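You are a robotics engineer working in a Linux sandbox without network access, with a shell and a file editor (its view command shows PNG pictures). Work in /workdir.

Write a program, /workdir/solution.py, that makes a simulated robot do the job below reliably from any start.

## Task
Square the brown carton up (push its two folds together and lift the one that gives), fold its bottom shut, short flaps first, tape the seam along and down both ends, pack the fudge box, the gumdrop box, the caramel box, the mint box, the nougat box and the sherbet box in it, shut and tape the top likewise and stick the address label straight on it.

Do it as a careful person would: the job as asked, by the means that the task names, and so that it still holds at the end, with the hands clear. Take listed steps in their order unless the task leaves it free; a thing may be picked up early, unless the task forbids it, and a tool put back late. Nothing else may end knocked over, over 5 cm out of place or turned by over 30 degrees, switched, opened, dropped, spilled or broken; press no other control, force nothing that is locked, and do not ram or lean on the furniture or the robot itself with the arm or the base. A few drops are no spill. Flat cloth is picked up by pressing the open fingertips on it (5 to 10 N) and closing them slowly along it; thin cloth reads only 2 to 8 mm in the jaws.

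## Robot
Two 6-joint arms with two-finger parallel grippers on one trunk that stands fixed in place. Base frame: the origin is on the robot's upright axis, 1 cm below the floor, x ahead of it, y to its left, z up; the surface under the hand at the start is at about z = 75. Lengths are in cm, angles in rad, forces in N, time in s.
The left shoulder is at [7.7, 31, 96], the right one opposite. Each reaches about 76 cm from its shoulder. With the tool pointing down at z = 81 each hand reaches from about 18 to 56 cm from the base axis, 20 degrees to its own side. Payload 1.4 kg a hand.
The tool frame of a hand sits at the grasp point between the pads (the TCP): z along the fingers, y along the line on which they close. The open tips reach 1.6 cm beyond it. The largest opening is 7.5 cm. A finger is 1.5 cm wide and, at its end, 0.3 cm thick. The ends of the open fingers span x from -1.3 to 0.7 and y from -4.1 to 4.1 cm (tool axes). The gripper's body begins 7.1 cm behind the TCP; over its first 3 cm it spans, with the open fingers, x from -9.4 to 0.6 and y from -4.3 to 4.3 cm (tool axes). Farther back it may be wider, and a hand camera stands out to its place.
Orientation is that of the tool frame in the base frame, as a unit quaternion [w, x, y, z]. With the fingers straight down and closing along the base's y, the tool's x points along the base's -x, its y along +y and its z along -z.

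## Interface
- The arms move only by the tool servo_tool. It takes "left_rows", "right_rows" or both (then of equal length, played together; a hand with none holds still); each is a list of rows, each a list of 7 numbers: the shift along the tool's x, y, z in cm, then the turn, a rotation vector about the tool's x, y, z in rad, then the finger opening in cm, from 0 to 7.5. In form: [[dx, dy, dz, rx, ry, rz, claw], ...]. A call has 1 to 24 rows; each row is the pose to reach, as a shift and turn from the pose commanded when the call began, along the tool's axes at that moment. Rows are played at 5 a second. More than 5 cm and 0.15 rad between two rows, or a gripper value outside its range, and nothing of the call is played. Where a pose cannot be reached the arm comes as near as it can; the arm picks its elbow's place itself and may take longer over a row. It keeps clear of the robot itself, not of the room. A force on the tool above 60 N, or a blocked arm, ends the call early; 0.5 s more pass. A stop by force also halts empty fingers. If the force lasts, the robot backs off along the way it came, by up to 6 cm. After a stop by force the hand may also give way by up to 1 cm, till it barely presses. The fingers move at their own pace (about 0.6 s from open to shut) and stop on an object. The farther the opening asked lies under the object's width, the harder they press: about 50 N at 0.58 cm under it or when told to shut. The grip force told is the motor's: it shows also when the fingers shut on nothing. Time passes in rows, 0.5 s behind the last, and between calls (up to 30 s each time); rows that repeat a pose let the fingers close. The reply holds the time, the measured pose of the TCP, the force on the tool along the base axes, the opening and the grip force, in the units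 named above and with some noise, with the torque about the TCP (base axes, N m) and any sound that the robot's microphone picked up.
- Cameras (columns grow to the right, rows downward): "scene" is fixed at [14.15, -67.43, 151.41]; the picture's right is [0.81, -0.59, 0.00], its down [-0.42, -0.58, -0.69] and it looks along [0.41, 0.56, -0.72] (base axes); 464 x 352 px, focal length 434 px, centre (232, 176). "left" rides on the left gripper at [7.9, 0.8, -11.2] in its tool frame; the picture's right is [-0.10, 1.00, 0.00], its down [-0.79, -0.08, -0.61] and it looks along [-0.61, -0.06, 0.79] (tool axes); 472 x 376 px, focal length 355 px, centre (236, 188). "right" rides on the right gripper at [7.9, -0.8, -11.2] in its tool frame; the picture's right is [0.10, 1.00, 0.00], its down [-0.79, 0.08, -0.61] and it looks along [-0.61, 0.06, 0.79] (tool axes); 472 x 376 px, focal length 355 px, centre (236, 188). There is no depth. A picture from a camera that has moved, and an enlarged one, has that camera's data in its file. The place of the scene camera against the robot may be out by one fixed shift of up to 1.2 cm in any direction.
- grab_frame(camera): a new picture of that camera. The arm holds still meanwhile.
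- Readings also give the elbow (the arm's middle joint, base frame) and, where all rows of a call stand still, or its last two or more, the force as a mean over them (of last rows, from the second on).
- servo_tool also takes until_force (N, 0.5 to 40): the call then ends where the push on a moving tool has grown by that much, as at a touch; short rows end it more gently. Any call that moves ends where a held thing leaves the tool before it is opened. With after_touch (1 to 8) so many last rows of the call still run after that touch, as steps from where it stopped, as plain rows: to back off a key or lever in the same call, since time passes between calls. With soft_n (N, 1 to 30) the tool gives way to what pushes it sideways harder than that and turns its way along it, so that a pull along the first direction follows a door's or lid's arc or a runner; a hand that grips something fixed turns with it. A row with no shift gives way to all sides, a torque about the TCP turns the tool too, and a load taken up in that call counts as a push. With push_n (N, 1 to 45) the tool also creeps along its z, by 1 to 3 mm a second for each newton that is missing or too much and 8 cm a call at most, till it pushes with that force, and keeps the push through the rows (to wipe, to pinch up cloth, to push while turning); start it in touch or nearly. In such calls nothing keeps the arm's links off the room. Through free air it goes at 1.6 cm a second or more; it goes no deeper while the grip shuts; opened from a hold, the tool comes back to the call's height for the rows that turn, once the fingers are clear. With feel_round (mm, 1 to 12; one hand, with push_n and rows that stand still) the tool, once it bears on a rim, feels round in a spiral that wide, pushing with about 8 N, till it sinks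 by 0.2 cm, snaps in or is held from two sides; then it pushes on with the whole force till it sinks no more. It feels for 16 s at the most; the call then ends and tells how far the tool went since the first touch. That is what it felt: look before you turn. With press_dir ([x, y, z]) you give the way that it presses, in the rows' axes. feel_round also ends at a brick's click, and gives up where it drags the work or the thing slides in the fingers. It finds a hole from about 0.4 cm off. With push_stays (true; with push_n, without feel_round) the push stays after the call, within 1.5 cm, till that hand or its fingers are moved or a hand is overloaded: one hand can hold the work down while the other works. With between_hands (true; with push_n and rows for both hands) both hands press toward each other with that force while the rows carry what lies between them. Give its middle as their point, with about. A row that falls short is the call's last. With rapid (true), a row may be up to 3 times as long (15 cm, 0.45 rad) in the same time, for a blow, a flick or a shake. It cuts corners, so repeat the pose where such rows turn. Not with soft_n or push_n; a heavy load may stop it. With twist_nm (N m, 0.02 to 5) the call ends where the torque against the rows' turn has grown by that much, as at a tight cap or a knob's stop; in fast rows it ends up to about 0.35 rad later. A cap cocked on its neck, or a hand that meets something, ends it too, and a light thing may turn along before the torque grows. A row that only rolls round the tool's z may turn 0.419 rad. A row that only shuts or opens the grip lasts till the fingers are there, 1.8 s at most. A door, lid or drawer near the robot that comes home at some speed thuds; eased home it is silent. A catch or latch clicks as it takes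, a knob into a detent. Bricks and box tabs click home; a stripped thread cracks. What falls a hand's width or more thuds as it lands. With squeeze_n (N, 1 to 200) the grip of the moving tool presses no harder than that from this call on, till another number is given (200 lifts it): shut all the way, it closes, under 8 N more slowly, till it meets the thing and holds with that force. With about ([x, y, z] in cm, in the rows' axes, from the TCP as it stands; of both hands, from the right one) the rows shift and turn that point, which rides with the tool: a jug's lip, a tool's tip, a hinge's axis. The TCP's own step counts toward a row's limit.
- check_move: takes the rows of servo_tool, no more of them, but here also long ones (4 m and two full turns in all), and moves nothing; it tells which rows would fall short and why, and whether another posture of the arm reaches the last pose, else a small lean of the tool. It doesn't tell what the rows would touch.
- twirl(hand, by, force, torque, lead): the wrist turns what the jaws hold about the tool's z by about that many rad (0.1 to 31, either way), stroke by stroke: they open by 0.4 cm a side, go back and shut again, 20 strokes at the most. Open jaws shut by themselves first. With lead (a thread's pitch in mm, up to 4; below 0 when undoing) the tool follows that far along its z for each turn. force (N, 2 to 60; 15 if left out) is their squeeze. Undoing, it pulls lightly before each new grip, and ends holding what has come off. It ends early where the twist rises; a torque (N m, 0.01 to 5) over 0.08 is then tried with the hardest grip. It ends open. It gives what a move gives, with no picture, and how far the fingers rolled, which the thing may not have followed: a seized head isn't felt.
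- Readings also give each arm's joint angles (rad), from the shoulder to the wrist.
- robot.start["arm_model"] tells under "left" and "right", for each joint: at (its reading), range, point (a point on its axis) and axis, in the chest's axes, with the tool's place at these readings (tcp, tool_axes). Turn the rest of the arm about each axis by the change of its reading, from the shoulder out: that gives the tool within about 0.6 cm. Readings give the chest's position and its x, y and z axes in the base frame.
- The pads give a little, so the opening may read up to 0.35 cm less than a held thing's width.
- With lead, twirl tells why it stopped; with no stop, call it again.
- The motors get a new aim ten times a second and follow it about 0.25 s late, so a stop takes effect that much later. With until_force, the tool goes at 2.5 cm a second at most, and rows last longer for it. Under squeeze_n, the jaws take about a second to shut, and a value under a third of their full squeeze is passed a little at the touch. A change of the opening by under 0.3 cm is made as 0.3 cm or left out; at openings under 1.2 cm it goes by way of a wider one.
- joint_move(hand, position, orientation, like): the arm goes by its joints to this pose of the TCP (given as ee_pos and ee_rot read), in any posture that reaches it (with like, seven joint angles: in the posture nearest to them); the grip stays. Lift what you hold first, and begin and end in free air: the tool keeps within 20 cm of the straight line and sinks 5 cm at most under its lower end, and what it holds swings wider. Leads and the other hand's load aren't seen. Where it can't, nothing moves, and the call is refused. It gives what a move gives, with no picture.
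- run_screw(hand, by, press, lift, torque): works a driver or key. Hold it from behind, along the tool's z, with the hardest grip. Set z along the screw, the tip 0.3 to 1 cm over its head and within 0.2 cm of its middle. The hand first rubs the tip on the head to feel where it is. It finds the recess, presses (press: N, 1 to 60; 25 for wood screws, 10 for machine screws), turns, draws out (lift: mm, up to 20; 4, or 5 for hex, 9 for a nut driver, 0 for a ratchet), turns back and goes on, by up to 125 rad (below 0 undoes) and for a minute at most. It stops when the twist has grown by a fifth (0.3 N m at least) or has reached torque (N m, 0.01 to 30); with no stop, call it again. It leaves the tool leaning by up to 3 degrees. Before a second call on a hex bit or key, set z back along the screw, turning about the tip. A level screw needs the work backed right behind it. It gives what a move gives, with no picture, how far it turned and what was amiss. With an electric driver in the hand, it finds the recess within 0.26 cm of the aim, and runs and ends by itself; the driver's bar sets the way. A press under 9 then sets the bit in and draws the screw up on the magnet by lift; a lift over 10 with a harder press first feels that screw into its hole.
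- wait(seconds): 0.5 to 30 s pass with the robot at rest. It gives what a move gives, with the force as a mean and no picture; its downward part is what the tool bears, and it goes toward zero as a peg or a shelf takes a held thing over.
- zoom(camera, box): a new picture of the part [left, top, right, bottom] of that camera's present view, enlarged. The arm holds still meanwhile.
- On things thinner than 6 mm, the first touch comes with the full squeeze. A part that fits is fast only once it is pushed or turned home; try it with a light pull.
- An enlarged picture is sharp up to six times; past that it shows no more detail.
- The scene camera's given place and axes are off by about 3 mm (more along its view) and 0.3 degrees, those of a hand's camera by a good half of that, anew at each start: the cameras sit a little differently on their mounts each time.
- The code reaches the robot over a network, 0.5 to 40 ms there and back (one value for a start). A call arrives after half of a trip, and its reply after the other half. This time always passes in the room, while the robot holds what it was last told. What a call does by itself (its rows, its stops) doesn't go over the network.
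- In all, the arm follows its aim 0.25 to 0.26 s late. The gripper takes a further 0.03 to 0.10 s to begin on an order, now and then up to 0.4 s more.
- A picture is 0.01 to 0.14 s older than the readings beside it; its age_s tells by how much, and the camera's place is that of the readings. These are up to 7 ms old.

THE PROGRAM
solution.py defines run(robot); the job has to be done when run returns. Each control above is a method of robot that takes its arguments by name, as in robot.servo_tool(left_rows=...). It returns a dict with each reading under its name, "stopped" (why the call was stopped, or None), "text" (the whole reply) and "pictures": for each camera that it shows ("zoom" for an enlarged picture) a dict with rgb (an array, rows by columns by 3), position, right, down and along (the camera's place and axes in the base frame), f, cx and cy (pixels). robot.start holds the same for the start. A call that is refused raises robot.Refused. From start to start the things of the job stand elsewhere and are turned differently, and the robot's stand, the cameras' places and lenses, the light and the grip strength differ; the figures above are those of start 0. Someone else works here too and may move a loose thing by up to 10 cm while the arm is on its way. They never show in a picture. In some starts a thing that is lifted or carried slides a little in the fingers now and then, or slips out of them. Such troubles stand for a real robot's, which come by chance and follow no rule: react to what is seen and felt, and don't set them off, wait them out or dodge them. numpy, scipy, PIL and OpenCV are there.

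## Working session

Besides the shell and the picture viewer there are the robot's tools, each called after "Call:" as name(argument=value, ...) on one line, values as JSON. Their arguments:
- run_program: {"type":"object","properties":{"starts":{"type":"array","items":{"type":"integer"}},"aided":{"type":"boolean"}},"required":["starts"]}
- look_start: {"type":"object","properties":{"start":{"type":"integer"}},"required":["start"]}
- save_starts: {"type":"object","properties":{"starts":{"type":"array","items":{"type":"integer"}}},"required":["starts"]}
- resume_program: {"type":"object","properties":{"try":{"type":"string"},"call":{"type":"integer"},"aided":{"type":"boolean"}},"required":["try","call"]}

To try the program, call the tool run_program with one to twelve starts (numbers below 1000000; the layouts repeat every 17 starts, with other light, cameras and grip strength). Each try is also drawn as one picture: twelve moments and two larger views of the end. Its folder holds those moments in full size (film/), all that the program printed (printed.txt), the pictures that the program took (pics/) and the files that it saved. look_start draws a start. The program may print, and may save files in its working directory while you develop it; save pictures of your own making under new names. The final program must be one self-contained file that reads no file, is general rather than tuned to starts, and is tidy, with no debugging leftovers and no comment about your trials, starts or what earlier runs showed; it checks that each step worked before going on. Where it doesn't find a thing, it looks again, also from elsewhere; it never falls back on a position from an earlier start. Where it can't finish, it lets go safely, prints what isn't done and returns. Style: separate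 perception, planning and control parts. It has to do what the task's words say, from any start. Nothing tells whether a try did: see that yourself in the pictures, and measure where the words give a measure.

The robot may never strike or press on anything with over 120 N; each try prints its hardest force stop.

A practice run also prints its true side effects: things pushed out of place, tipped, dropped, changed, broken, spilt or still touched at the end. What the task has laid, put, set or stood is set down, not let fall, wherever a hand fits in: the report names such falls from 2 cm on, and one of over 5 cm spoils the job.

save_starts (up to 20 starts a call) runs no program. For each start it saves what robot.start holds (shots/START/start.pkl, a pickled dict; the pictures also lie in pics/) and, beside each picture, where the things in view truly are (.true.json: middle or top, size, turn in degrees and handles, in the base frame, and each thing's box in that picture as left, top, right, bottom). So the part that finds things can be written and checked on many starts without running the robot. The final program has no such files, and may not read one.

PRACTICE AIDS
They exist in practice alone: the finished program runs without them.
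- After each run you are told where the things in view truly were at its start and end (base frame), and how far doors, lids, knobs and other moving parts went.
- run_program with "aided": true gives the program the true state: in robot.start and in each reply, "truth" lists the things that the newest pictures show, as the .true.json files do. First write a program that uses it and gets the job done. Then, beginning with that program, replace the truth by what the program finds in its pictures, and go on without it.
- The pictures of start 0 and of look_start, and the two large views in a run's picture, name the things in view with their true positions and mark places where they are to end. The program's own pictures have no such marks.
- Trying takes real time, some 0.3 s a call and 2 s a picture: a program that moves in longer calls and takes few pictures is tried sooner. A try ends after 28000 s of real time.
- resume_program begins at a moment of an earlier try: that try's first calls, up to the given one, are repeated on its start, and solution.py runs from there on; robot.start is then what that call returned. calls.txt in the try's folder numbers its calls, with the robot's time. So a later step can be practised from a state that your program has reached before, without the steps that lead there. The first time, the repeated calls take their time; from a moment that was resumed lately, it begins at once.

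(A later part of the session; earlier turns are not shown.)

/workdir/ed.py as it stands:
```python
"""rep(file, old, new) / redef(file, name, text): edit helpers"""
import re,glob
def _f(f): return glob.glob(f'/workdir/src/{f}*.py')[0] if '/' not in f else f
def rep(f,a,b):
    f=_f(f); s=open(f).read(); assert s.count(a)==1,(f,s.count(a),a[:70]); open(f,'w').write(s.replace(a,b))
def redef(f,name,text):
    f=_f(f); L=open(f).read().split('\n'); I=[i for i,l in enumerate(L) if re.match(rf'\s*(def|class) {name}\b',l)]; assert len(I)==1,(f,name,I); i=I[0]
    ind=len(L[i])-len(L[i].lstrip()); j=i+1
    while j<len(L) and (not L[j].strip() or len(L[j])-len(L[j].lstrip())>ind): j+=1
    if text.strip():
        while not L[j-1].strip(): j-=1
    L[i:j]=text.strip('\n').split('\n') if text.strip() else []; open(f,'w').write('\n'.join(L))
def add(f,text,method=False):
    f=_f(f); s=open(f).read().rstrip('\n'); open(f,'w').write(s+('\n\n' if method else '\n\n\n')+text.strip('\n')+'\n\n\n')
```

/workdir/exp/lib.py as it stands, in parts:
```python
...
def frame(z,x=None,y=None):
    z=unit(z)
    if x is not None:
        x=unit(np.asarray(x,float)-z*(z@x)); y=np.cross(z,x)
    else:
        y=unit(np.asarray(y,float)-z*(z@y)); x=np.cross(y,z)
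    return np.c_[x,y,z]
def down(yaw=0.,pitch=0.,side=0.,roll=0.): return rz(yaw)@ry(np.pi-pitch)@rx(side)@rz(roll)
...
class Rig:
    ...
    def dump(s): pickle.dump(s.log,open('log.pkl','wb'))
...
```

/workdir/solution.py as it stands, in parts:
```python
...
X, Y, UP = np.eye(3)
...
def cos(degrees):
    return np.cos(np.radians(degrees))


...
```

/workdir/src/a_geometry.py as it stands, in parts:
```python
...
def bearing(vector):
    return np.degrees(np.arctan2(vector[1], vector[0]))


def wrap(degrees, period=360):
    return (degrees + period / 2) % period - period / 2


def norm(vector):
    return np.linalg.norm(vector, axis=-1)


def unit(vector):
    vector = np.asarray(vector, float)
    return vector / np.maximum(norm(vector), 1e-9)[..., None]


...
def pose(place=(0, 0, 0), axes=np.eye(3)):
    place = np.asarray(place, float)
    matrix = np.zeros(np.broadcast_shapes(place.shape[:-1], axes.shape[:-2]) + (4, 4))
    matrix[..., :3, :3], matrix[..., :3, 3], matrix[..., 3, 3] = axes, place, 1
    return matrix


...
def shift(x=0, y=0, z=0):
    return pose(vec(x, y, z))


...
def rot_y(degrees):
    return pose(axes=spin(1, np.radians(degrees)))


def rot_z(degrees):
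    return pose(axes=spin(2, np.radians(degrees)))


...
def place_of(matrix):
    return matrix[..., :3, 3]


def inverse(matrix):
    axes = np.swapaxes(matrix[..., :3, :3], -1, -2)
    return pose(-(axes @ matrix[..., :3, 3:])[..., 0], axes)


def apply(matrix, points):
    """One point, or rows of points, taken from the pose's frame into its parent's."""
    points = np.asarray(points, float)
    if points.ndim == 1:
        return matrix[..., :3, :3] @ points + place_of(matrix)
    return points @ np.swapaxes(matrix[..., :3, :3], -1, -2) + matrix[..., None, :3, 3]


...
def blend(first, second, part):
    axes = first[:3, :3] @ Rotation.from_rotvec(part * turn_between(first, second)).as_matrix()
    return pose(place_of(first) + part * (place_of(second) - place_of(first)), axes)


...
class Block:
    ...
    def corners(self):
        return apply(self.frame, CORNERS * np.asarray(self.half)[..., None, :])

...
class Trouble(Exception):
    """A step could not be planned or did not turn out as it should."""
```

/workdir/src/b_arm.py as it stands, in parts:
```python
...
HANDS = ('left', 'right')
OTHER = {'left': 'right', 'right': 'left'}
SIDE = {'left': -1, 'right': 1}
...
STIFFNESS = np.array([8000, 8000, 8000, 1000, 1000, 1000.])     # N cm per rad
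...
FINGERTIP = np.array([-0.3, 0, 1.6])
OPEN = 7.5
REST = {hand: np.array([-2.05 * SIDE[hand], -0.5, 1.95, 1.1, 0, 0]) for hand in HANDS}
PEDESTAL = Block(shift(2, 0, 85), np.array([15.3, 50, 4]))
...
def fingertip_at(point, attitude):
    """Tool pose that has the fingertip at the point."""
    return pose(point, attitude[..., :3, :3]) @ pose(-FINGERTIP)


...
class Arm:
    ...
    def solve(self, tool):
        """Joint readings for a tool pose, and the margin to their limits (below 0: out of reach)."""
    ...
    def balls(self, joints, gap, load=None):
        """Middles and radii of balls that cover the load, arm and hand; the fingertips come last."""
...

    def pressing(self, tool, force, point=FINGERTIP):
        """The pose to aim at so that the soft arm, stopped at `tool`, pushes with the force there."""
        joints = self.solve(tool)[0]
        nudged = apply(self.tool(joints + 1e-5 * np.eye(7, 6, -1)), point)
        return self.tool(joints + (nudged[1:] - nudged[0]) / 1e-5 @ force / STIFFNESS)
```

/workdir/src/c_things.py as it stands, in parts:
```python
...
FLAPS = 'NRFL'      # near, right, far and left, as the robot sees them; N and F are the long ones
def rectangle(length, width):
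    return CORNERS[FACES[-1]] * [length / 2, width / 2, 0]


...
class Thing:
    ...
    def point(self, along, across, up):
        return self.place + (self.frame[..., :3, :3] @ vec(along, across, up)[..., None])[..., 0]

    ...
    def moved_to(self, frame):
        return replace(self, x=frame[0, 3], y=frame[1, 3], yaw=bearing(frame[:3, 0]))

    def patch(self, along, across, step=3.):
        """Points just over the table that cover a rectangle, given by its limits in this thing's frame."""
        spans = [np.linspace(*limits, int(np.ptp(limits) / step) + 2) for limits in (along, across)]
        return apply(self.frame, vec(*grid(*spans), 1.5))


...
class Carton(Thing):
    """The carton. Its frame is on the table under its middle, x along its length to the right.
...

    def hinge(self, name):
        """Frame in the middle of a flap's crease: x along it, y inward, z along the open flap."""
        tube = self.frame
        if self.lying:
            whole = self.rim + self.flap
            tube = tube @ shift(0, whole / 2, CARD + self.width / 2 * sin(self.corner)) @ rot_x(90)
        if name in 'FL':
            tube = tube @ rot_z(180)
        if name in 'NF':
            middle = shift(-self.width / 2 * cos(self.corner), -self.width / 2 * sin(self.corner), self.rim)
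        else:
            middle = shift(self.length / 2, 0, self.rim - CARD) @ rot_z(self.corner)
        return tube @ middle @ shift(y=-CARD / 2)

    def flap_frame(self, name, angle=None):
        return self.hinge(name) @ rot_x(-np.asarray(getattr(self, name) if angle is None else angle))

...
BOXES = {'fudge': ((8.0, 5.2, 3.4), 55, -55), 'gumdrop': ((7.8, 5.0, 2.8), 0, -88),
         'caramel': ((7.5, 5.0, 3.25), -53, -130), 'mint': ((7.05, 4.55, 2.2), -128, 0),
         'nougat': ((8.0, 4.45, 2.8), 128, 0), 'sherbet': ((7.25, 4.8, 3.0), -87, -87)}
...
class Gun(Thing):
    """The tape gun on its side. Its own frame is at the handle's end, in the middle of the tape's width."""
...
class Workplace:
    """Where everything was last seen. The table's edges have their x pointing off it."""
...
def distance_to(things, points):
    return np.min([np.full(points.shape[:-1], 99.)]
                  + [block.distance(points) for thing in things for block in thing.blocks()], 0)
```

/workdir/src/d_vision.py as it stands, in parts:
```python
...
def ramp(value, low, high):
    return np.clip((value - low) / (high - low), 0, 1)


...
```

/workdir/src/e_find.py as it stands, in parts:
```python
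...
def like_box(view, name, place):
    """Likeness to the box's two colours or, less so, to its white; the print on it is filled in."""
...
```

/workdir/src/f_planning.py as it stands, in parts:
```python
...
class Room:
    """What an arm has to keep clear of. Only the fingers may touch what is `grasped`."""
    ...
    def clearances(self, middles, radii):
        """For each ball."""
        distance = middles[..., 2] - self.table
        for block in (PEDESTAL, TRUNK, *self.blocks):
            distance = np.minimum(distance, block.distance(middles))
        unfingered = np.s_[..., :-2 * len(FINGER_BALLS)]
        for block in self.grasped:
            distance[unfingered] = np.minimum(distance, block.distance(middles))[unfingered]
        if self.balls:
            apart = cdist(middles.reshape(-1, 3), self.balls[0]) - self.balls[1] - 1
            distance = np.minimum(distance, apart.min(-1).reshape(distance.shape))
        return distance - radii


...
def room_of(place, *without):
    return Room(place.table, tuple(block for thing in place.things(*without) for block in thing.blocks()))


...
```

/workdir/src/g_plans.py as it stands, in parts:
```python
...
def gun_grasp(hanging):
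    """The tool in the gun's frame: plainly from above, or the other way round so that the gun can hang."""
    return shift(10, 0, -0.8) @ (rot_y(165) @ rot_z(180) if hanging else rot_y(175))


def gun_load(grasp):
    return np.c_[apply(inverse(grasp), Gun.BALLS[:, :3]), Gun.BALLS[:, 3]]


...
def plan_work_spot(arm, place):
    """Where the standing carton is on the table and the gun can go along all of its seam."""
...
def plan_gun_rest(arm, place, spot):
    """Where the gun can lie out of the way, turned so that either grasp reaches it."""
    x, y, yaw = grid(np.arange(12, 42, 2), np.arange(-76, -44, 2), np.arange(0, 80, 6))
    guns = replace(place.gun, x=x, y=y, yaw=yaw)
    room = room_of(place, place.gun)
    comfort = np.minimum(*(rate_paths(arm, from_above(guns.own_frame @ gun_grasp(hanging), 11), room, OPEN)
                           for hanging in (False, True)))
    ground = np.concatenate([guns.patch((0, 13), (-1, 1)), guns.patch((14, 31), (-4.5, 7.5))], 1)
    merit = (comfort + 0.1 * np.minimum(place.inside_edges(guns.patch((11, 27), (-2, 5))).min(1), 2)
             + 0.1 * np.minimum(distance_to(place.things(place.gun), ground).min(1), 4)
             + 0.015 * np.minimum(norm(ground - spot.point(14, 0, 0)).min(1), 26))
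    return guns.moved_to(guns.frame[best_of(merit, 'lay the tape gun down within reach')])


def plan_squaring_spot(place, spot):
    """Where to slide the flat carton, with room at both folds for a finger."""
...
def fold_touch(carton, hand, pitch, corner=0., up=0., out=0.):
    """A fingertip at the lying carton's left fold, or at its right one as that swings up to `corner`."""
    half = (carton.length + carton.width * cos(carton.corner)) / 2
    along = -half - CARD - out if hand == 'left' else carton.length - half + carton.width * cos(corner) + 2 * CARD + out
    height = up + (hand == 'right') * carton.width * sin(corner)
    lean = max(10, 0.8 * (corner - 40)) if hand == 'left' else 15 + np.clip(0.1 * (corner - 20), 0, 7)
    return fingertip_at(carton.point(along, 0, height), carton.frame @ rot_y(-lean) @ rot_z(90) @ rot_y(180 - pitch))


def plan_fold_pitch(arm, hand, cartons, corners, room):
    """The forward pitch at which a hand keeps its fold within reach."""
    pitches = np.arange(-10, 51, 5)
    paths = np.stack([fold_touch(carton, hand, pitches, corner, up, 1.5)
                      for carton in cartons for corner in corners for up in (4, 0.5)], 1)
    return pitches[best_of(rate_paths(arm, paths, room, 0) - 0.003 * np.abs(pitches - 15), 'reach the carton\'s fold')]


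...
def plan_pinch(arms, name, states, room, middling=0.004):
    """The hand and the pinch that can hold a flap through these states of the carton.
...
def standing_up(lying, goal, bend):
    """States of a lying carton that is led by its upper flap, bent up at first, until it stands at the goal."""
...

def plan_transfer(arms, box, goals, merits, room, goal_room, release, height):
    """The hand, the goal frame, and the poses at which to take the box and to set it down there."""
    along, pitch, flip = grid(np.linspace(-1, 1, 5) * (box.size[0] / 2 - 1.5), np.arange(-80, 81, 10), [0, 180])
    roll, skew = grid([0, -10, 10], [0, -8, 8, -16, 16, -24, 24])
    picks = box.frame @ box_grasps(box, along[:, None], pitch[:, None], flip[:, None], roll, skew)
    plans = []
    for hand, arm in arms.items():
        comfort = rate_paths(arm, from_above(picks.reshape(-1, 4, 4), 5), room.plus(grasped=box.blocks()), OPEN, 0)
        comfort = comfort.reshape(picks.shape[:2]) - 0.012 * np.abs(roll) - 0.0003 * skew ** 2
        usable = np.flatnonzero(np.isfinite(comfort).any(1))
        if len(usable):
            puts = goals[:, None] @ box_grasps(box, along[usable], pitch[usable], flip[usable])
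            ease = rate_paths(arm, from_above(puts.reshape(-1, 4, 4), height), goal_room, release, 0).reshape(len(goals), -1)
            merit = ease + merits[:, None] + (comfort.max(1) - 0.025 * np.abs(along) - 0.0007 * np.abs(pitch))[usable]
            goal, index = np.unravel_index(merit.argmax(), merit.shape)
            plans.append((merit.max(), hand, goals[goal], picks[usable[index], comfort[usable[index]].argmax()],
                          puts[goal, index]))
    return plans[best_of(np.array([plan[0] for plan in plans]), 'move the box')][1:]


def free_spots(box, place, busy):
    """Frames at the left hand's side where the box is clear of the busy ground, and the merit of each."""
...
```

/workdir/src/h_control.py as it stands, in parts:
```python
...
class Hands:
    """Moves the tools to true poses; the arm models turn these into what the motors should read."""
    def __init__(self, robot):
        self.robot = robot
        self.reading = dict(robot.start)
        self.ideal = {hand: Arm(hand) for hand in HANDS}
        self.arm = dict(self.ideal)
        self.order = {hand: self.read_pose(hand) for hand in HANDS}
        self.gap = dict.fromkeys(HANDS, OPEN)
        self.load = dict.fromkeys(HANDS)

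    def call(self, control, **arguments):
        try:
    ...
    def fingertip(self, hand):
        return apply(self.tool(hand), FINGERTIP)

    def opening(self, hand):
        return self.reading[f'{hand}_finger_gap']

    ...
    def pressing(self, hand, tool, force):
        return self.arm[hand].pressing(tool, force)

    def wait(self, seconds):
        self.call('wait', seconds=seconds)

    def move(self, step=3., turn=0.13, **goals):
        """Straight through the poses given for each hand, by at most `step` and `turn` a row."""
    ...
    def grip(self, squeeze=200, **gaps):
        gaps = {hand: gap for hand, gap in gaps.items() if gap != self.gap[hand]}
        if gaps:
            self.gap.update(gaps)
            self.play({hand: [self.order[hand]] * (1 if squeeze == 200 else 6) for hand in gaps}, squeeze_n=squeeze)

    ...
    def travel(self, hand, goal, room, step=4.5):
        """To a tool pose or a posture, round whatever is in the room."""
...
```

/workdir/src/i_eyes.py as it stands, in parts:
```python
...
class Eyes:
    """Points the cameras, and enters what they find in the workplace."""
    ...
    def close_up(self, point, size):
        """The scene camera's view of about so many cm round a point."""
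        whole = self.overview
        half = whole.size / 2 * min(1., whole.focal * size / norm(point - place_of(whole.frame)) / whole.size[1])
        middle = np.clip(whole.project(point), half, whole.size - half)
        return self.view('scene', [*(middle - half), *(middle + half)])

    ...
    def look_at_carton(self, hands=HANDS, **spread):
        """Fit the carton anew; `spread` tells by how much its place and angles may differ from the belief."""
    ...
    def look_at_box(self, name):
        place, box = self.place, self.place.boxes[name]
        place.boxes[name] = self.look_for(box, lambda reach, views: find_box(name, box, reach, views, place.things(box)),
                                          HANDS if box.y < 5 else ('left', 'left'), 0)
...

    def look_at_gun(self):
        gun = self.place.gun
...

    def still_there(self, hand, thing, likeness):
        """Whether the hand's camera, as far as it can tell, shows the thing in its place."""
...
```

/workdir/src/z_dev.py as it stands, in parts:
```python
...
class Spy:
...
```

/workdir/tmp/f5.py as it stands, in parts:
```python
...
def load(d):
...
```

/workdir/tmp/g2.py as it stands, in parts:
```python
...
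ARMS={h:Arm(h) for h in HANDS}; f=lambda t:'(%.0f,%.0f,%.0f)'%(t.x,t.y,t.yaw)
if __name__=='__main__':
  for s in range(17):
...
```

```bash
cd /workdir && export PYTHONPATH=$PYTHONPATH:. ; cat > src/j_job.py <<'E'
# =============================================================================================
# The job
# =============================================================================================

class Worker:
    """What all steps share: the workplace, the hands and eyes, and ways to try a thing again."""

    def __init__(self, robot):
        self.place = Workplace()
        self.hands = Hands(robot)
        self.eyes = Eyes(self.hands, self.place)
        self.spot = self.gun_home = None

    def room(self, *without):
        return room_of(self.place, *without)

    def room_for(self, hand, *without):
        """The room with the other arm in it, as that stands now."""
        return replace(self.room(*without), balls=self.hands.balls(OTHER[hand]))

    def until(self, done, act, tries=3):
        """Act until the check is met; after trouble, let go and begin again from what is then seen."""
        trouble = None
        for _ in range(tries):
            if done():
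                return
            try:
                act()
            except Trouble as caught:
                trouble = caught
                print(f'Trying again: {trouble}')
                self.let_go()
        if not done():
            raise trouble or Trouble('it did not work in several tries')

    def persist(self, act, tries=3):
        """The same for an action that checks itself."""
        results = []
        self.until(lambda: results, lambda: results.append(act()), tries)

    def let_go(self):
        """Stop pushing, open the fingers and draw the hands back."""
        hands = self.hands
        for hand in HANDS:
            with contextlib.suppress(Trouble):
                hands.move(**{hand: hands.tool(hand)})
                if hands.opening(hand) > 0.05 or hands.pinching[hand]:
                    hands.grip(**{hand: min(OPEN, hands.opening(hand) + 3)})
                hands.load[hand], hands.pinching[hand] = None, False
                hands.draw_back(hand, 6)

    def survey(self):
        self.eyes.survey()
        self.gun_home = self.place.gun
        self.spot = plan_work_spot(self.hands.arm['right'], self.place)
        self.feel_height()

    def feel_height(self):
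        hands, carton = self.hands, self.place.carton
        for hand in HANDS:
            for along in (14, 6):
                tool = fingertip_at(carton.point(along * SIDE[hand], 3, 0), carton.frame @ rot_z(90) @ rot_y(160))
                hands.travel(hand, shift(z=5) @ tool, self.room())
                hands.move(**{hand: hands.pressing(hand, tool, -3 * UP)}, step=1)
                print('touch', hand, along, round(hands.fingertip(hand)[2] - carton.table - (0.6 + 0.6 * min(1, (20.5 + along * SIDE[hand]) / 17)), 2), end='; ')
                hands.move(**{hand: shift(z=5) @ tool})
            hands.travel(hand, REST[hand], self.room())


class BoxHandler(Worker):
    """Moves the boxes of sweets."""
    SQUEEZE = 10

    def take_box(self, name, hand, pick):
        hands, box = self.hands, self.place.boxes[name]
        hands.grip(**{hand: OPEN})
        hands.travel(hand, shift(z=5) @ pick, self.room())
        hands.move(**{hand: shift(z=3.5) @ pick})
        lag = place_of(shift(z=3.5) @ pick - hands.tool(hand))
        if not self.eyes.still_there(hand, box, lambda view: like_box(view, name, box.place)):
            raise Trouble(f'the {name} box has been moved')
        hands.move(**{hand: pose(lag) @ pick}, step=1.2)
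        hands.grip(self.SQUEEZE, **{hand: 0})
        hands.move(**{hand: shift(z=5) @ pick}, step=1.2)
        if abs(hands.opening(hand) - box.size[1]) > 1:
            hands.move(**{hand: pick}, step=1.2)
            raise Trouble(f'the {name} box is not well in the hand')

    def move_box(self, name, busy):
        """Set a box down where the left hand reaches it well."""
        hands, place = self.hands, self.place
        box = self.eyes.look_at_box(name)
        room = self.room(box)
        hand, goal, pick, put = plan_transfer({'left': hands.arm['left']}, box, *free_spots(box, place, busy), room, room, OPEN, 5)
        hands.travel(OTHER[hand], REST[OTHER[hand]], self.room())
        self.take_box(name, hand, pick)
        hands.load[hand] = box_load(box, inverse(put) @ goal)
        hands.travel(hand, shift(z=5) @ put, room, step=3)
        hands.move(**{hand: put}, step=1.2)
        place.boxes[name] = box.moved_to(goal)
        hands.grip(**{hand: OPEN})
        hands.load[hand] = None
        hands.move(**{hand: shift(z=5) @ put})

    def clear(self, busy):
        """Take the boxes off the busy ground."""
        for name in BOXES:
            if distance_to([self.place.boxes[name]], busy).min() < 0.5:
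                self.persist(lambda: self.move_box(name, busy))


class GunHandler(Worker):
    """Takes up the tape gun and lays it down."""
    grasp = None

    def bearing_gun(self, gun_pose, force=np.zeros(3)):
        """The pose to aim at so that the sagging arm has the gun here and pushes with its roller."""
        in_tool = inverse(self.grasp)
        return self.hands.arm['right'].exerting(gun_pose @ self.grasp, (Gun.WEIGHT * UP, apply(in_tool, Gun.WEIGHT_AT)),
                                                (force, apply(in_tool, Gun.ROLLER)))

    def take_gun(self, hanging):
        hands = self.hands
        hands.grip(right=OPEN)
        for _ in range(4):
            gun, self.grasp = self.eyes.look_at_gun(), gun_grasp(hanging)
            pick = gun.own_frame @ self.grasp
            hands.travel('right', shift(z=8) @ pick, self.room())
            hands.move(right=shift(z=5) @ pick)
            if not self.eyes.still_there('right', gun, like_gun):
                continue
            hands.move(right=pose(place_of(shift(z=5) @ pick - hands.tool('right'))) @ pick, step=1.5)
            hands.grip(right=0)
            with contextlib.suppress(Trouble):
                if 1.4 < hands.opening('right') < 2.8:
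                    hands.move(right=[self.bearing_gun(shift(z=up) @ gun.own_frame) for up in (1, 10)], step=1)
                    hands.load['right'], self.place.gun = gun_load(self.grasp), None
                    return
            hands.grip(right=OPEN)
            hands.move(right=shift(z=10) @ pick)
        raise Trouble('the tape gun could not be picked up')

    def lay_gun(self, gun):
        hands = self.hands
        hands.travel('right', self.bearing_gun(shift(z=10) @ gun.own_frame), self.room(), step=3)
        hands.move(right=[self.bearing_gun(shift(z=1) @ gun.own_frame), gun.own_frame @ self.grasp], step=1)
        hands.grip(right=6)
        hands.load['right'], self.place.gun = None, gun
        hands.move(right=shift(z=9) @ gun.own_frame @ self.grasp)

    def ready_gun(self):
        """Turn the gun aside so that it can be gripped for taping."""
        rest = plan_gun_rest(self.hands.arm['right'], self.place, self.spot)
        self.take_gun(hanging=False)
        self.lay_gun(rest)


class Erector(BoxHandler):
    """Squares the carton, stands it up and turns it over."""

    def clear_for_erecting(self):
        carton, goal = self.place.carton, plan_squaring_spot(self.place, self.spot)
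        ways = [carton.moved_to(blend(carton.frame, goal.frame, part)) for part in (0, 0.3, 0.6, 1)]
        self.clear(np.vstack([way.patch((-21, 21), (-14.5, 14.5)) for way in ways[1:]]
                             + [way.patch((-25, -21), (-5, 3)) for way in ways]
                             + [goal.patch((-25, 5), (-16, 16)), self.spot.patch((-19, 19), (-17, 19))]))

    def squeeze_folds(self, carton, pitches, force, corner=0.):
        """Aims for both hands that push the two folds toward each other."""
        tools = {'left': fold_touch(carton, 'left', pitches['left'], corner, -0.5),
                 'right': fold_touch(carton, 'right', pitches['right'], corner, -0.5 - 2.5 * ramp(corner, 25, 90))}
        way = unit(place_of(tools['right'] - tools['left']))
        forces = {'left': force * carton.way(1, 0, 0) - 2 * UP, 'right': -force * way}
        return {hand: self.hands.pressing(hand, tools[hand], forces[hand]) for hand in HANDS}

    def go_to_folds(self, cartons, corners):
        hands, carton = self.hands, self.place.carton
        room = self.room(carton)
        pitches = {hand: plan_fold_pitch(hands.arm[hand], hand, cartons, corners, room) for hand in HANDS}
        hands.grip(left=0, right=0)
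        for hand in HANDS:
            hands.travel(hand, fold_touch(carton, hand, pitches[hand], corners[0], 4, 1.5), self.room())
        hands.move(**{hand: fold_touch(carton, hand, pitches[hand], corners[0], -0.5, 1.5) for hand in HANDS}, step=1.2)
        return pitches

    def slide_flat(self, goal):
        hands, carton = self.hands, self.place.carton
        pitches = self.go_to_folds([carton, goal], [0])
        aims = [self.squeeze_folds(carton.moved_to(blend(carton.frame, goal.frame, part)), pitches, 7)
                for part in np.linspace(0, 1, 6)]
        hands.move(**{hand: [aim[hand] for aim in aims] for hand in HANDS}, step=0.8)
        self.place.carton = carton.moved_to(goal.frame)
        hands.move(**{hand: [fold_touch(goal, hand, pitches[hand], 0, up, 1.5) for up in (0, 4)] for hand in HANDS},
                   step=1.2)

    def unfold(self):
        """Push the folds together, lift the right one as it gives, and lead it up until the walls stand."""
        hands, carton = self.hands, self.place.carton
        start = carton.corner if carton.corner > 8 else 0
        pitches = self.go_to_folds([carton], [start, 45, 90])
        hands.move(**self.squeeze_folds(carton, pitches, 3 if start else 8, start), step=1)
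        if not start:
            flat, start = norm(hands.fingertip('left') - hands.fingertip('right')), 24
            for force in range(8, 45, 3):
                hands.move(**self.squeeze_folds(carton, pitches, force, start), step=1)
                given = flat - norm(hands.fingertip('left') - hands.fingertip('right'))
                print(force, round(given, 1), end=', ')
                if given > 0.8 + 0.06 * (force - 8):
                    break
            else:
                hands.move(**self.squeeze_folds(carton, pitches, 6), step=1)
                raise Trouble('the folds did not give')
        aims = [self.squeeze_folds(carton, pitches, 3, corner) for corner in np.linspace(start + 5, 90, 7)]
        hands.move(**{hand: [aim[hand] for aim in aims] for hand in HANDS}, step=1.2)
        self.place.carton = carton.opened_to(90)
        hands.move(left=[fold_touch(carton, 'left', pitches['left'], 90, up, out) for up, out in ((1, 1), (6, 4), (7, 15))])
        self.overbend(carton, pitches['right'])

    def overbend(self, carton, first_pitch):
        """Lean the walls well past square for a while, so that they spring back to square."""
        hands = self.hands
        last_pitch = plan_fold_pitch(hands.arm['right'], 'right', [carton], [115, 138], self.room(self.place.carton))
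        way = fold_touch(carton, 'right', np.linspace(first_pitch, last_pitch, 6), np.linspace(90, 140, 6), -2)
        hands.move(right=way[1:], step=1.2)
        hands.wait(6)
        hands.move(right=[*(shift(z=1) @ way[::-1]), fold_touch(carton, 'right', first_pitch, 75, 3, 1)], step=1.5)

    def square_up(self):
        goal = plan_squaring_spot(self.place, self.spot)
        self.until(lambda: self.eyes.look_at_carton(x=3, y=3, corner=2).is_near(goal, 2.5, 7), lambda: self.slide_flat(goal))
        self.unfold()
        self.eyes.look_at_carton(corner=10, y=3)

    def pinch_through(self, name, states, hands_free=HANDS, middling=0.004, **pace):
        """Take a flap between the pads and lead it through the states; gives the hand, still pinching."""
        hands = self.hands
        hand, tools = plan_pinch({hand: hands.arm[hand] for hand in hands_free}, name, states,
                                 self.room(self.place.carton), middling)
        self.give_way(OTHER[hand], [*tools, tools[0] @ PINCH_BACK])
        hands.grip(**{hand: PINCH_GAP})
        hands.travel(hand, tools[0] @ PINCH_BACK, self.room())
        hands.move(**{hand: tools[0]}, step=1.5)
        hands.pinch(hand)
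        hands.move(**{hand: tools[1:]}, **pace)
        return hand

    def give_way(self, hand, tools):
        """Take an idle hand out of the way of the other one's poses."""
        hands, arm = self.hands, self.hands.arm[OTHER[hand]]
        if Room(0, balls=hands.balls(hand)).apart(*arm.balls(arm.solve(np.array(tools))[0], OPEN)).min() < 6:
            hands.travel(hand, ASIDE[hand], self.room())

    def stand_up(self):
        """Take the upper flap that faces the robot, and roll the carton onto its far end."""
        hands, carton = self.hands, self.place.carton
        states = standing_up(carton, self.spot, 30)
        hand, tools = plan_pinch(hands.arm, 'F', states, self.room(carton), 0.015)
        hands.travel(OTHER[hand], ASIDE[OTHER[hand]], self.room())
        hands.grip(**{hand: 6})
        bent, straight = (place_of(state.flap_frame('F') @ shift(z=carton.flap - 1.5)) for state in (states[0][1], carton))
        astride = pose(straight - bent) @ tools[0]
        hands.travel(hand, pose(carton.way(0, -5, 0)) @ astride, self.room())
        hands.move(**{hand: [astride, tools[0] @ shift(y=2 * np.sign(tools[0][2, 1]))]}, step=1)
        hands.gap[hand] = 2
        hands.move(**{hand: tools[0]}, step=0.7)
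        hands.pinch(hand)
        hands.move(**{hand: tools[1:]}, step=0.8, turn=0.06)
        self.place.carton = replace(carton.moved_to(self.spot.frame), lying=False)
        hands.unpinch(hand)
        self.eyes.look_at_carton(x=3, y=3, yaw=8, corner=6, F=8)


class Job(Erector, GunHandler):

    def steps(self):
        return [('look over the table', self.survey),
                ('lay the tape gun ready', self.ready_gun),
                ('make room', self.clear_for_erecting),
                ('square the carton', self.square_up),
                ('stand it up', self.stand_up)]


def run(robot):
    job = Job(robot)
    steps = job.steps()
    for index, (_, step) in enumerate(steps):
        try:
            step()
        except Trouble as trouble:
            job.let_go()
            print(f'Stopped, as {trouble}. Not done: ' + '; '.join(what for what, _ in steps[index:]))
            return
    print('The carton is packed, taped and labelled.')
E
cat >> src/z_dev.py <<'E'
import json, os, sys
CFG=json.load(open('/workdir/dev.json'))
WALLS={'front':(0,8.65),'back':(0,-8.65),'left':(-12.2,0),'right':(12.2,0)}
def true_carton(F):
    """middle, yaw, tilt, angles from the true state"""
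    g=lambda n:F.get('brown carton '+n); C={w:F.get('brown carton') if w=='front' else g(w+' wall') for w in WALLS}
    pairs=[(np.array(C[a]['centre']),np.array(C[b]['centre'])) for a,b in (('left','right'),('front','back')) if C[a] and C[b]]
    if not pairs: return None
    m=np.mean(pairs,(0,1)); ax=[np.array(t['axis']) for t in (g(f'{w} {e} flap') for w in('front','back') for e in ('top','bottom')) if t]
    up=[t['axis'] for t in C.values() if t and 'axis' in t]
    return m,(wrap(bearing(ax[0])+90,180)-90 if ax else np.nan),np.degrees(np.arccos(min(1,abs(unit(up[0])[2])))),{n.split()[2][0]+n.split()[3][0]:t['now'] for n,t in F.items() if 'now' in t and n.startswith('brown')}
def tc(tag=''):
    t=true_carton(SPY.fresh)
    if t is None: return tag+' (no truth)'
    m,yaw,tilt,A=t; m=apply(JOB.dev['G'],m); end='t' if JOB.place.carton.other_end_shut else 'b'
    return f"{tag} T({m[0]:.1f},{m[1]:.1f},{yaw+bearing(JOB.dev['G'][:3,0]):.0f}) t{tilt:.0f} c{A.get('rw',A.get('lw',0)):.0f} "+' '.join(f'{k}{v:.0f}' for k,v in sorted(A.items()) if k[1]!='w' and abs(v)>1.5 and (k[1]==end or abs(v-90)>4))
def dbg(tag='',size=50):
    JOB.eyes.close_up(JOB.place.carton.point(0,0,12),size); print('  ',SPY.n,tc(str(tag)))
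def _wrap(cls,name,after):
    f=getattr(cls,name)
    def g(s,*a,**k):
        r=f(s,*a,**k); after(s,r,*a); return r
    setattr(cls,name,g)
def _seen(s,c,*a):
    if CFG.get('v',1) and 'G' in JOB.dev: print(f"  {SPY.n} see({c.x:.1f},{c.y:.1f},{c.yaw:.0f}) c{c.corner:.0f} "+' '.join(f'{n}{getattr(c,n):.0f}' for n in FLAPS if abs(getattr(c,n))>1.5),tc('|'))
_wrap(Eyes,'look_at_carton',_seen)
def _surveyed(s,r):
    t=SPY.truth.get('brown carton'); c=s.place.carton
    if t: m=apply(pose(t['centre'])@rot_z(t['yaw']),[8.5,0,0]); m[2]=t['foot_top_z'][0]; JOB.dev['G']=c.frame@inverse(pose(m)@rot_z(t['yaw']))
_wrap(Eyes,'survey',_surveyed)
class _P(pickle.Pickler):
    def persistent_id(s,o):
        if isinstance(o,Spy): return 'SPY'
        if isinstance(o,type) and globals().get(o.__name__) is o: return o.__name__
class _U(pickle.Unpickler):
    def persistent_load(s,p): return globals()[p]
def save(name,o): _P(open(name,'wb')).dump(o)
def restore(name): return _U(open(name,'rb')).load()
SPY=None
def run(robot):
    global SPY,JOB
    SPY=Spy(robot); first=0; key=lambda r:[r['clock'],r['left_ee_pos'],r['right_ee_pos']]
    if robot.start['clock']>0:
        import glob
        for f in sorted(glob.glob('/workdir/runs/*/mark*.json'))[::-1]:
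            k=json.load(open(f))
            if abs(k[0]-robot.start['clock'])<.3 and np.allclose(k[1:],key(robot.start)[1:],atol=.15): break
        else: print('no mark',key(robot.start)); return
        JOB,first,SPY.n,T=restore(f[:-4]+'pkl'); SPY.truth={**T,**SPY.truth}
    else: JOB=Job(SPY); JOB.dev={}
    for i,(what,step) in enumerate(JOB.steps()):
        if i<first: continue
        t0=time.process_time()
        try: step()
        except Exception as e:
            print('FAILED',what,SPY.n,repr(e),' < '.join(f'{f.name}:{f.lineno}' for f in traceback.extract_tb(e.__traceback__)[::-1][:5])); save('fail.pkl',JOB)
            if 'G' in JOB.dev: dbg('end')
            return
        print(f'#{i} {what[:14]} @{SPY.n} {time.process_time()-t0:.0f}s'); save(f'mark{i}.pkl',(JOB,i+1,SPY.n,SPY.truth)); json.dump(key(JOB.hands.reading),open(f'mark{i}.json','w'))
        if i>=CFG.get('until',99): break
E
echo '{}' > dev.json
python3 - <<'E'
from ed import *
redef('b_','pressing','''
    def exerting(self, tool, *forces):
        """The pose to aim at so that the soft arm, stopped at `tool`, exerts each (force, tool point)."""
        joints = self.solve(tool)[0]
        nudged = self.tool(joints + 1e-5 * np.eye(7, 6, -1))
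        torques = sum((apply(nudged[1:], point) - apply(nudged[0], point)) / 1e-5 @ force for force, point in forces)
        return self.tool(joints + torques / STIFFNESS)
''')
rep('b_',"REST = {","ASIDE = {hand: np.array([-0.7 * SIDE[hand], -0.2, 1.5, 1.1, 0, 0]) for hand in HANDS}\nREST = {")
rep('h_',"return self.arm[hand].pressing(tool, force)","return self.arm[hand].exerting(tool, (force, FINGERTIP))")
rep('h_',"""        self.load = dict.fromkeys(HANDS)
""","""        self.load = dict.fromkeys(HANDS)
        self.pinching = dict.fromkeys(HANDS, False)
""")
redef('h_','settle','''
    def pinch(self, hand):
        self.pinching[hand] = True
        self.grip(**{hand: 0})

    def unpinch(self, hand):
        self.grip(**{hand: PINCH_GAP})
        self.pinching[hand] = False
        self.draw_back(hand, -PINCH_BACK[2, 3])

    def draw_back(self, hand, distance):
        """Along the fingers, as far as the arm can."""
        tools = self.tool(hand) @ shift(z=-np.linspace(0, distance, 7))
        self.move(**{hand: tools[max(0, np.cumprod(self.arm[hand].solve(tools)[1] > -0.02).sum() - 1)]}, step=2)
''')
rep('f_','''        if self.balls:
            apart = cdist(middles.reshape(-1, 3), self.balls[0]) - self.balls[1] - 1
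            distance = np.minimum(distance, apart.min(-1).reshape(distance.shape))
        return distance - radii
''','''        return np.minimum(distance - radii, self.apart(middles, radii) - 1 if self.balls else np.inf)

    def apart(self, middles, radii):
        """For each ball, how far it is from the other arm."""
        return (cdist(middles.reshape(-1, 3), self.balls[0]) - self.balls[1]).min(-1).reshape(middles.shape[:-1]) - radii
''')
rep('c_','''    def patch(''','''    def is_near(self, other, distance, angle):
        return norm(self.place - other.place) < distance and abs(self.yaw - other.yaw) < angle

    def patch(''')
rep('c_','''    def hinge(''','''    def opened_to(self, corner):
        """The lying carton after its walls have swung up, the lowest one staying in place."""
        moved = self.frame @ shift(self.width / 2 * (cos(corner) - cos(self.corner)))
        return replace(self.moved_to(moved), corner=corner)

    def hinge(''')
rep('g_','''def plan_transfer(''','''def box_load(box, in_tool):
    """Balls that cover a box whose frame has this pose in the tool's."""
    radius = box.size[2] / 2
    return np.c_[apply(in_tool, rectangle(*np.abs(box.size[:2] - 2 * radius)) + radius * UP), np.full(4, radius + 0.3)]


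def plan_transfer(''')
rep('g_',"max(10, 0.8 * (corner - 40))","np.maximum(10, 0.8 * (corner - 40))")
rep('g_',"""guns.patch((11, 27), (-2, 5))).min(1), 2)""","""guns.patch((11, 27), (-2, 5))).min(1), 5)""")
rep('g_',""".min(1), 26))""",""".min(1), 22)
             - 0.004 * norm(guns.point(15, 0, 0) - place.gun.point(15, 0, 0)))""")
E
./build
```

```text
(no output)
```

Call:
run_program(starts=[13], aided=true)

```text
start 13: the program ran to its end; ended at 353 s after 182 calls; force stops 0; side effects: none; picture: runs/045_start13/film.png
truly, at the start (base frame, cm): brown carton middle [40.6, -4.5, 73.3], turned -95.0 degrees; fudge box middle [58.2, 24.9, 74.7], turned 73.0 degrees; brown carton inside top [36.2, -4.1, 81.9], turned -95.0 degrees; gumdrop box middle [30.4, 27.7, 74.4], turned 48.0 degrees; caramel box middle [35.7, 16.3, 74.6], turned -63.0 degrees; mint box middle [46.1, 28.1, 74.2], turned 93.0 degrees; nougat box middle [65.1, 12.2, 74.4], turned 136.0 degrees; sherbet box middle [58.8, -7.6, 74.5], turned -169.0 degrees; address label middle [55.5, -41.4, 80.6], turned -95.0 degrees; brown carton left bottom flap middle [32.0, -0.2, 74.0], turned to 0.0 degrees (shut 90.0, open 0.0); brown carton left wall middle [40.9, -1.0, 74.0], turned to 2.0 degrees (shut 90.0, open 0.0); brown carton front bottom flap middle [31.3, -3.7, 73.3], turned to 0.0 degrees (shut 90.0, open 0.0); brown carton back bottom flap middle [29.8, -20.6, 74.2], turned to 0.0 degrees (shut 90.0, open 0.0); brown carton left top flap middle [49.9, -1.7, 74.0], turned to 0.0 degrees (shut 90.0, open 0.0); brown carton right bottom flap middle [29.9, -24.1, 73.6], turned to -0.0 degrees (shut 90.0, open 0.0); brown carton back wall middle [39.2, -21.4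, 74.2], turned to 178.0 degrees (shut 90.0, open 0.0)
truly, at the end (base frame, cm): brown carton middle [42.3, -0.9, 86.7], turned -58.0 degrees; brown carton inside top [49.7, 3.7, 91.2], turned -58.0 degrees; gumdrop box middle [30.4, 27.7, 74.4], turned 48.0 degrees; caramel box middle [39.7, 41.2, 74.6], turned -120.0 degrees; sherbet box middle [34.4, 34.9, 74.5], turned 60.0 degrees; address label middle [55.5, -41.4, 80.6], turned -95.0 degrees; brown carton front bottom flap middle [42.3, -0.9, 96.1], turned to 0.2 degrees (shut 90.0, open 0.0); brown carton left bottom flap middle [44.5, 10.8, 95.7], turned to 1.3 degrees (shut 90.0, open 0.0); brown carton left wall middle [44.5, 10.9, 86.7], turned to 66.9 degrees (shut 90.0, open 0.0); brown carton back bottom flap middle [59.8, 2.2, 96.1], turned to -5.3 degrees (shut 90.0, open 0.0); brown carton right bottom flap middle [57.3, -9.8, 95.7], turned to -0.1 degrees (shut 90.0, open 0.0); brown carton front top flap middle [42.4, -0.9, 77.4], turned to 1.0 degrees (shut 90.0, open 0.0); brown carton back wall middle [59.4, 2.0, 86.7], turned to 113.1 degrees (shut 90.0, open 0.0); brown carton right wall middle [57.3, -9.8, 86.7], turned to 66.9 degrees (shut 90.0, open 0.0); brown carton back top flap middle [59.3, 1.9, 77.4], turned to 1.6 degrees (shut 90.0, open 0.0); brown carton right top flap middle [57.3, -9.8, 77.7], turned to 0.4 degrees (shut 90.0, open 0.0)
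truly, parts that move: brown carton left bottom flap turns from 90 (shut) to 0 (open) degrees: 0 at the start, 0 to 1.5 on the way, 1.3 at the end; brown carton left wall turns from 90 (shut) to 0 (open) degrees: 2 at the start, 2 to 127.9 on the way, 66.9 at the end; brown carton front bottom flap turns from 90 (shut) to 0 (open) degrees: 0 at the start, 0 to 0.2 on the way, 0.2 at the end; brown carton back bottom flap turns from 90 (shut) to 0 (open) degrees: 0 at the start, -22.3 to 0 on the way, -5.3 at the end; brown carton left top flap turns from 90 (shut) to 0 (open) degrees: 0 at the start, -1 to 0 on the way, -1 at the end; brown carton right bottom flap turns from 90 (shut) to 0 (open) degrees: -0 at the start, -0.1 to -0 on the way, -0.1 at the end; brown carton back wall turns from 90 (shut) to 0 (open) degrees: 178 at the start, 52.1 to 178 on the way, 113.1 at the end; brown carton right wall turns from 90 (shut) to 0 (open) degrees: 2 at the start, 2 to 127.9 on the way, 66.9 at the end
touch left 14 0.23; touch left 6 0.25; touch right 14 -0.25; touch right 6 0.03; #0 look over the  @77 22s
#1 lay the tape g @93 1s
#2 make room @128 3s
  133 see(40.2,-12.9,-96) c2  | (no truth)
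  144 see(44.0,-7.8,-86) c2  | (no truth)
8 0.1, 11 0.3, 14 0.5, 17 0.7, 20 0.9, 23 1.7, 26 1.9,   166 see(43.2,4.9,-87) c76  | T(43.3,4.8,-87) t90 c76 
#3 square the car @166 3s
  182 see(51.7,-0.4,-57) c60 F-10 | (no truth)
#4 stand it up @182 1s
```

View /workdir/runs/045_start13/film.png

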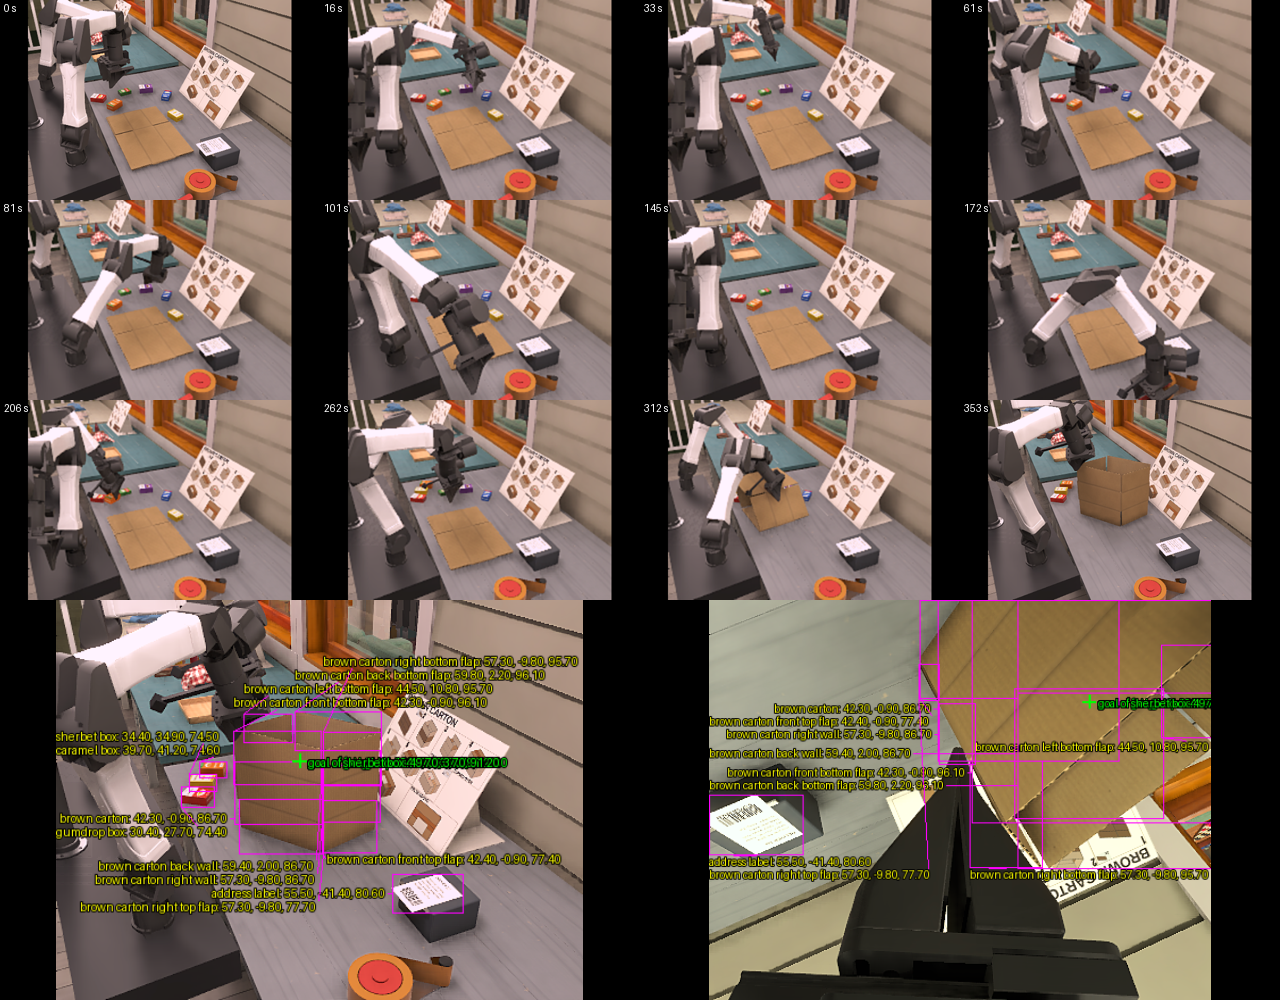

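```bash
cd /workdir && ls runs/045_start13 runs/045_start13/film; ls runs/045_start13/pics | tail -12; du -sh runs; df -h . | tail -1
```

```text
runs/045_start13:
calls.txt
film
film.png
mark0.json
mark0.pkl
mark1.json
mark1.pkl
mark2.json
mark2.pkl
mark3.json
mark3.pkl
mark4.json
mark4.pkl
pics
printed.txt
solution.py

runs/045_start13/film:
00_0s.png
01_16s.png
02_33s.png
03_61s.png
04_81s.png
05_101s.png
06_145s.png
07_172s.png
08_206s.png
09_262s.png
10_312s.png
11_353s.png
194_left.json
194_left.png
196_right.json
196_right.png
197_zoom.json
197_zoom.png
212_left.json
212_left.png
214_right.json
214_right.png
215_zoom.json
215_zoom.png
584M	runs
/dev/vda        252G  2.0G   80G   3% /
```

```bash
cd /workdir && export PYTHONPATH=$PYTHONPATH:. ; cat > tmp/g3.py <<'E'
from tmp.g2 import *
J=restore('runs/045_start13/mark4.pkl')[0]; print(f(J.spot),f(J.place.board),[f(e) for e in J.place.edges],f(J.place.gun),J.hands.arm['right'].joint_error)
def pp(h,n,states,room,mid=.004):
    try: _,T=plan_pinch({h:ARMS[h]},n,states,room,mid)
    except Trouble: return '   --------   '
    L=inverse(states[0][1].flap_frame(n))@T[0]; return '%3.0f,%3.0f,%d m%.2f'%(L[0,3],np.degrees(np.arcsin(L[0,2])),8.6-L[2,3],ARMS[h].solve(T)[1].min())
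if __name__=='__main__':
 for shut in (False,True):
  for x,y,yaw in ((46,-10,-55),(48,-10,-50),(42,-14,-65),(52,-2,-55),(42,-2,-65),(38,3,-60)):
    c=Carton(x,y,74,yaw,corner=90,lying=False,other_end_shut=shut); room=Room(74); st=lambda n,b:[(np.eye(4),replace(c,**{n:a,**({'L':90,'R':90} if n in 'NF' else {})})) for a in np.linspace(0,b,4)]
    print(x,y,yaw,' | '.join(h[0]+n+' '+pp(h,n,st(n,50),room) for h,n in (('left','L'),('right','R'),('left','N'),('left','F'),('right','N'),('right','F'))))
E
python3 tmp/g3.py
```

```text
(46,-10,-55) (74,-7,356) ['(50,52,86)', '(50,-79,-96)', '(22,-13,176)'] (20,-62,18) [ 0.    0.01  0.01 -0.01 -0.    0.01]
46 -10 -55 lL    --------    | rR   0, 32,1 m0.55 | lN  -7, 72,2 m0.81 | lF   7,-72,2 m0.73 | rN    --------    | rF    --------   
48 -10 -50 lL    --------    | rR   0, 32,2 m0.34 | lN  -7, 72,2 m0.80 | lF   7,-72,2 m0.76 | rN    --------    | rF    --------   
42 -14 -65 lL    --------    | rR  -2, 24,2 m0.57 | lN  -7, 72,2 m0.83 | lF   7,-72,2 m0.74 | rN    --------    | rF    --------   
52 -2 -55 lL    --------    | rR  -2, 32,2 m0.10 | lN  -7, 72,2 m0.69 | lF   7,-72,2 m0.74 | rN    --------    | rF    --------   
42 -2 -65 lL    --------    | rR  -1, 24,2 m0.55 | lN  -7, 72,2 m0.53 | lF  10,-64,2 m0.45 | rN    --------    | rF    --------   
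38 3 -60 lL    --------    | rR   0, 32,1 m0.58 | lN  -7, 72,2 m0.36 | lF   5,-64,2 m0.37 | rN    --------    | rF    --------   
46 -10 -55 lL    --------    | rR  -3, 16,2 m0.56 | lN  -7, 72,2 m0.48 | lF  10,-64,2 m0.53 | rN    --------    | rF    --------   
48 -10 -50 lL    --------    | rR  -2, 24,2 m0.54 | lN  -7, 72,2 m0.49 | lF  10,-64,2 m0.58 | rN    --------    | rF    --------   
42 -14 -65 lL    --------    | rR  -2, 16,2 m0.66 | lN  -7, 72,2 m0.54 | lF  10,-64,2 m0.53 | rN    --------    | rF    --------   
52 -2 -55 lL    --------    | rR   0, 32,1 m0.28 | lN  -7, 72,2 m0.61 | lF  10,-64,2 m0.52 | rN    --------    | rF    --------   
42 -2 -65 lL    --------    | rR  -1, 24,2 m0.61 | lN -10, 64,2 m0.39 | lF   2,-72,2 m0.32 | rN    --------    | rF    --------   
38 3 -60 lL    --------    | rR  -2, 24,2 m0.60 | lN   0, 56,2 m0.55 | lF   0,-56,2 m0.49 | rN    --------    | rF    --------   
```

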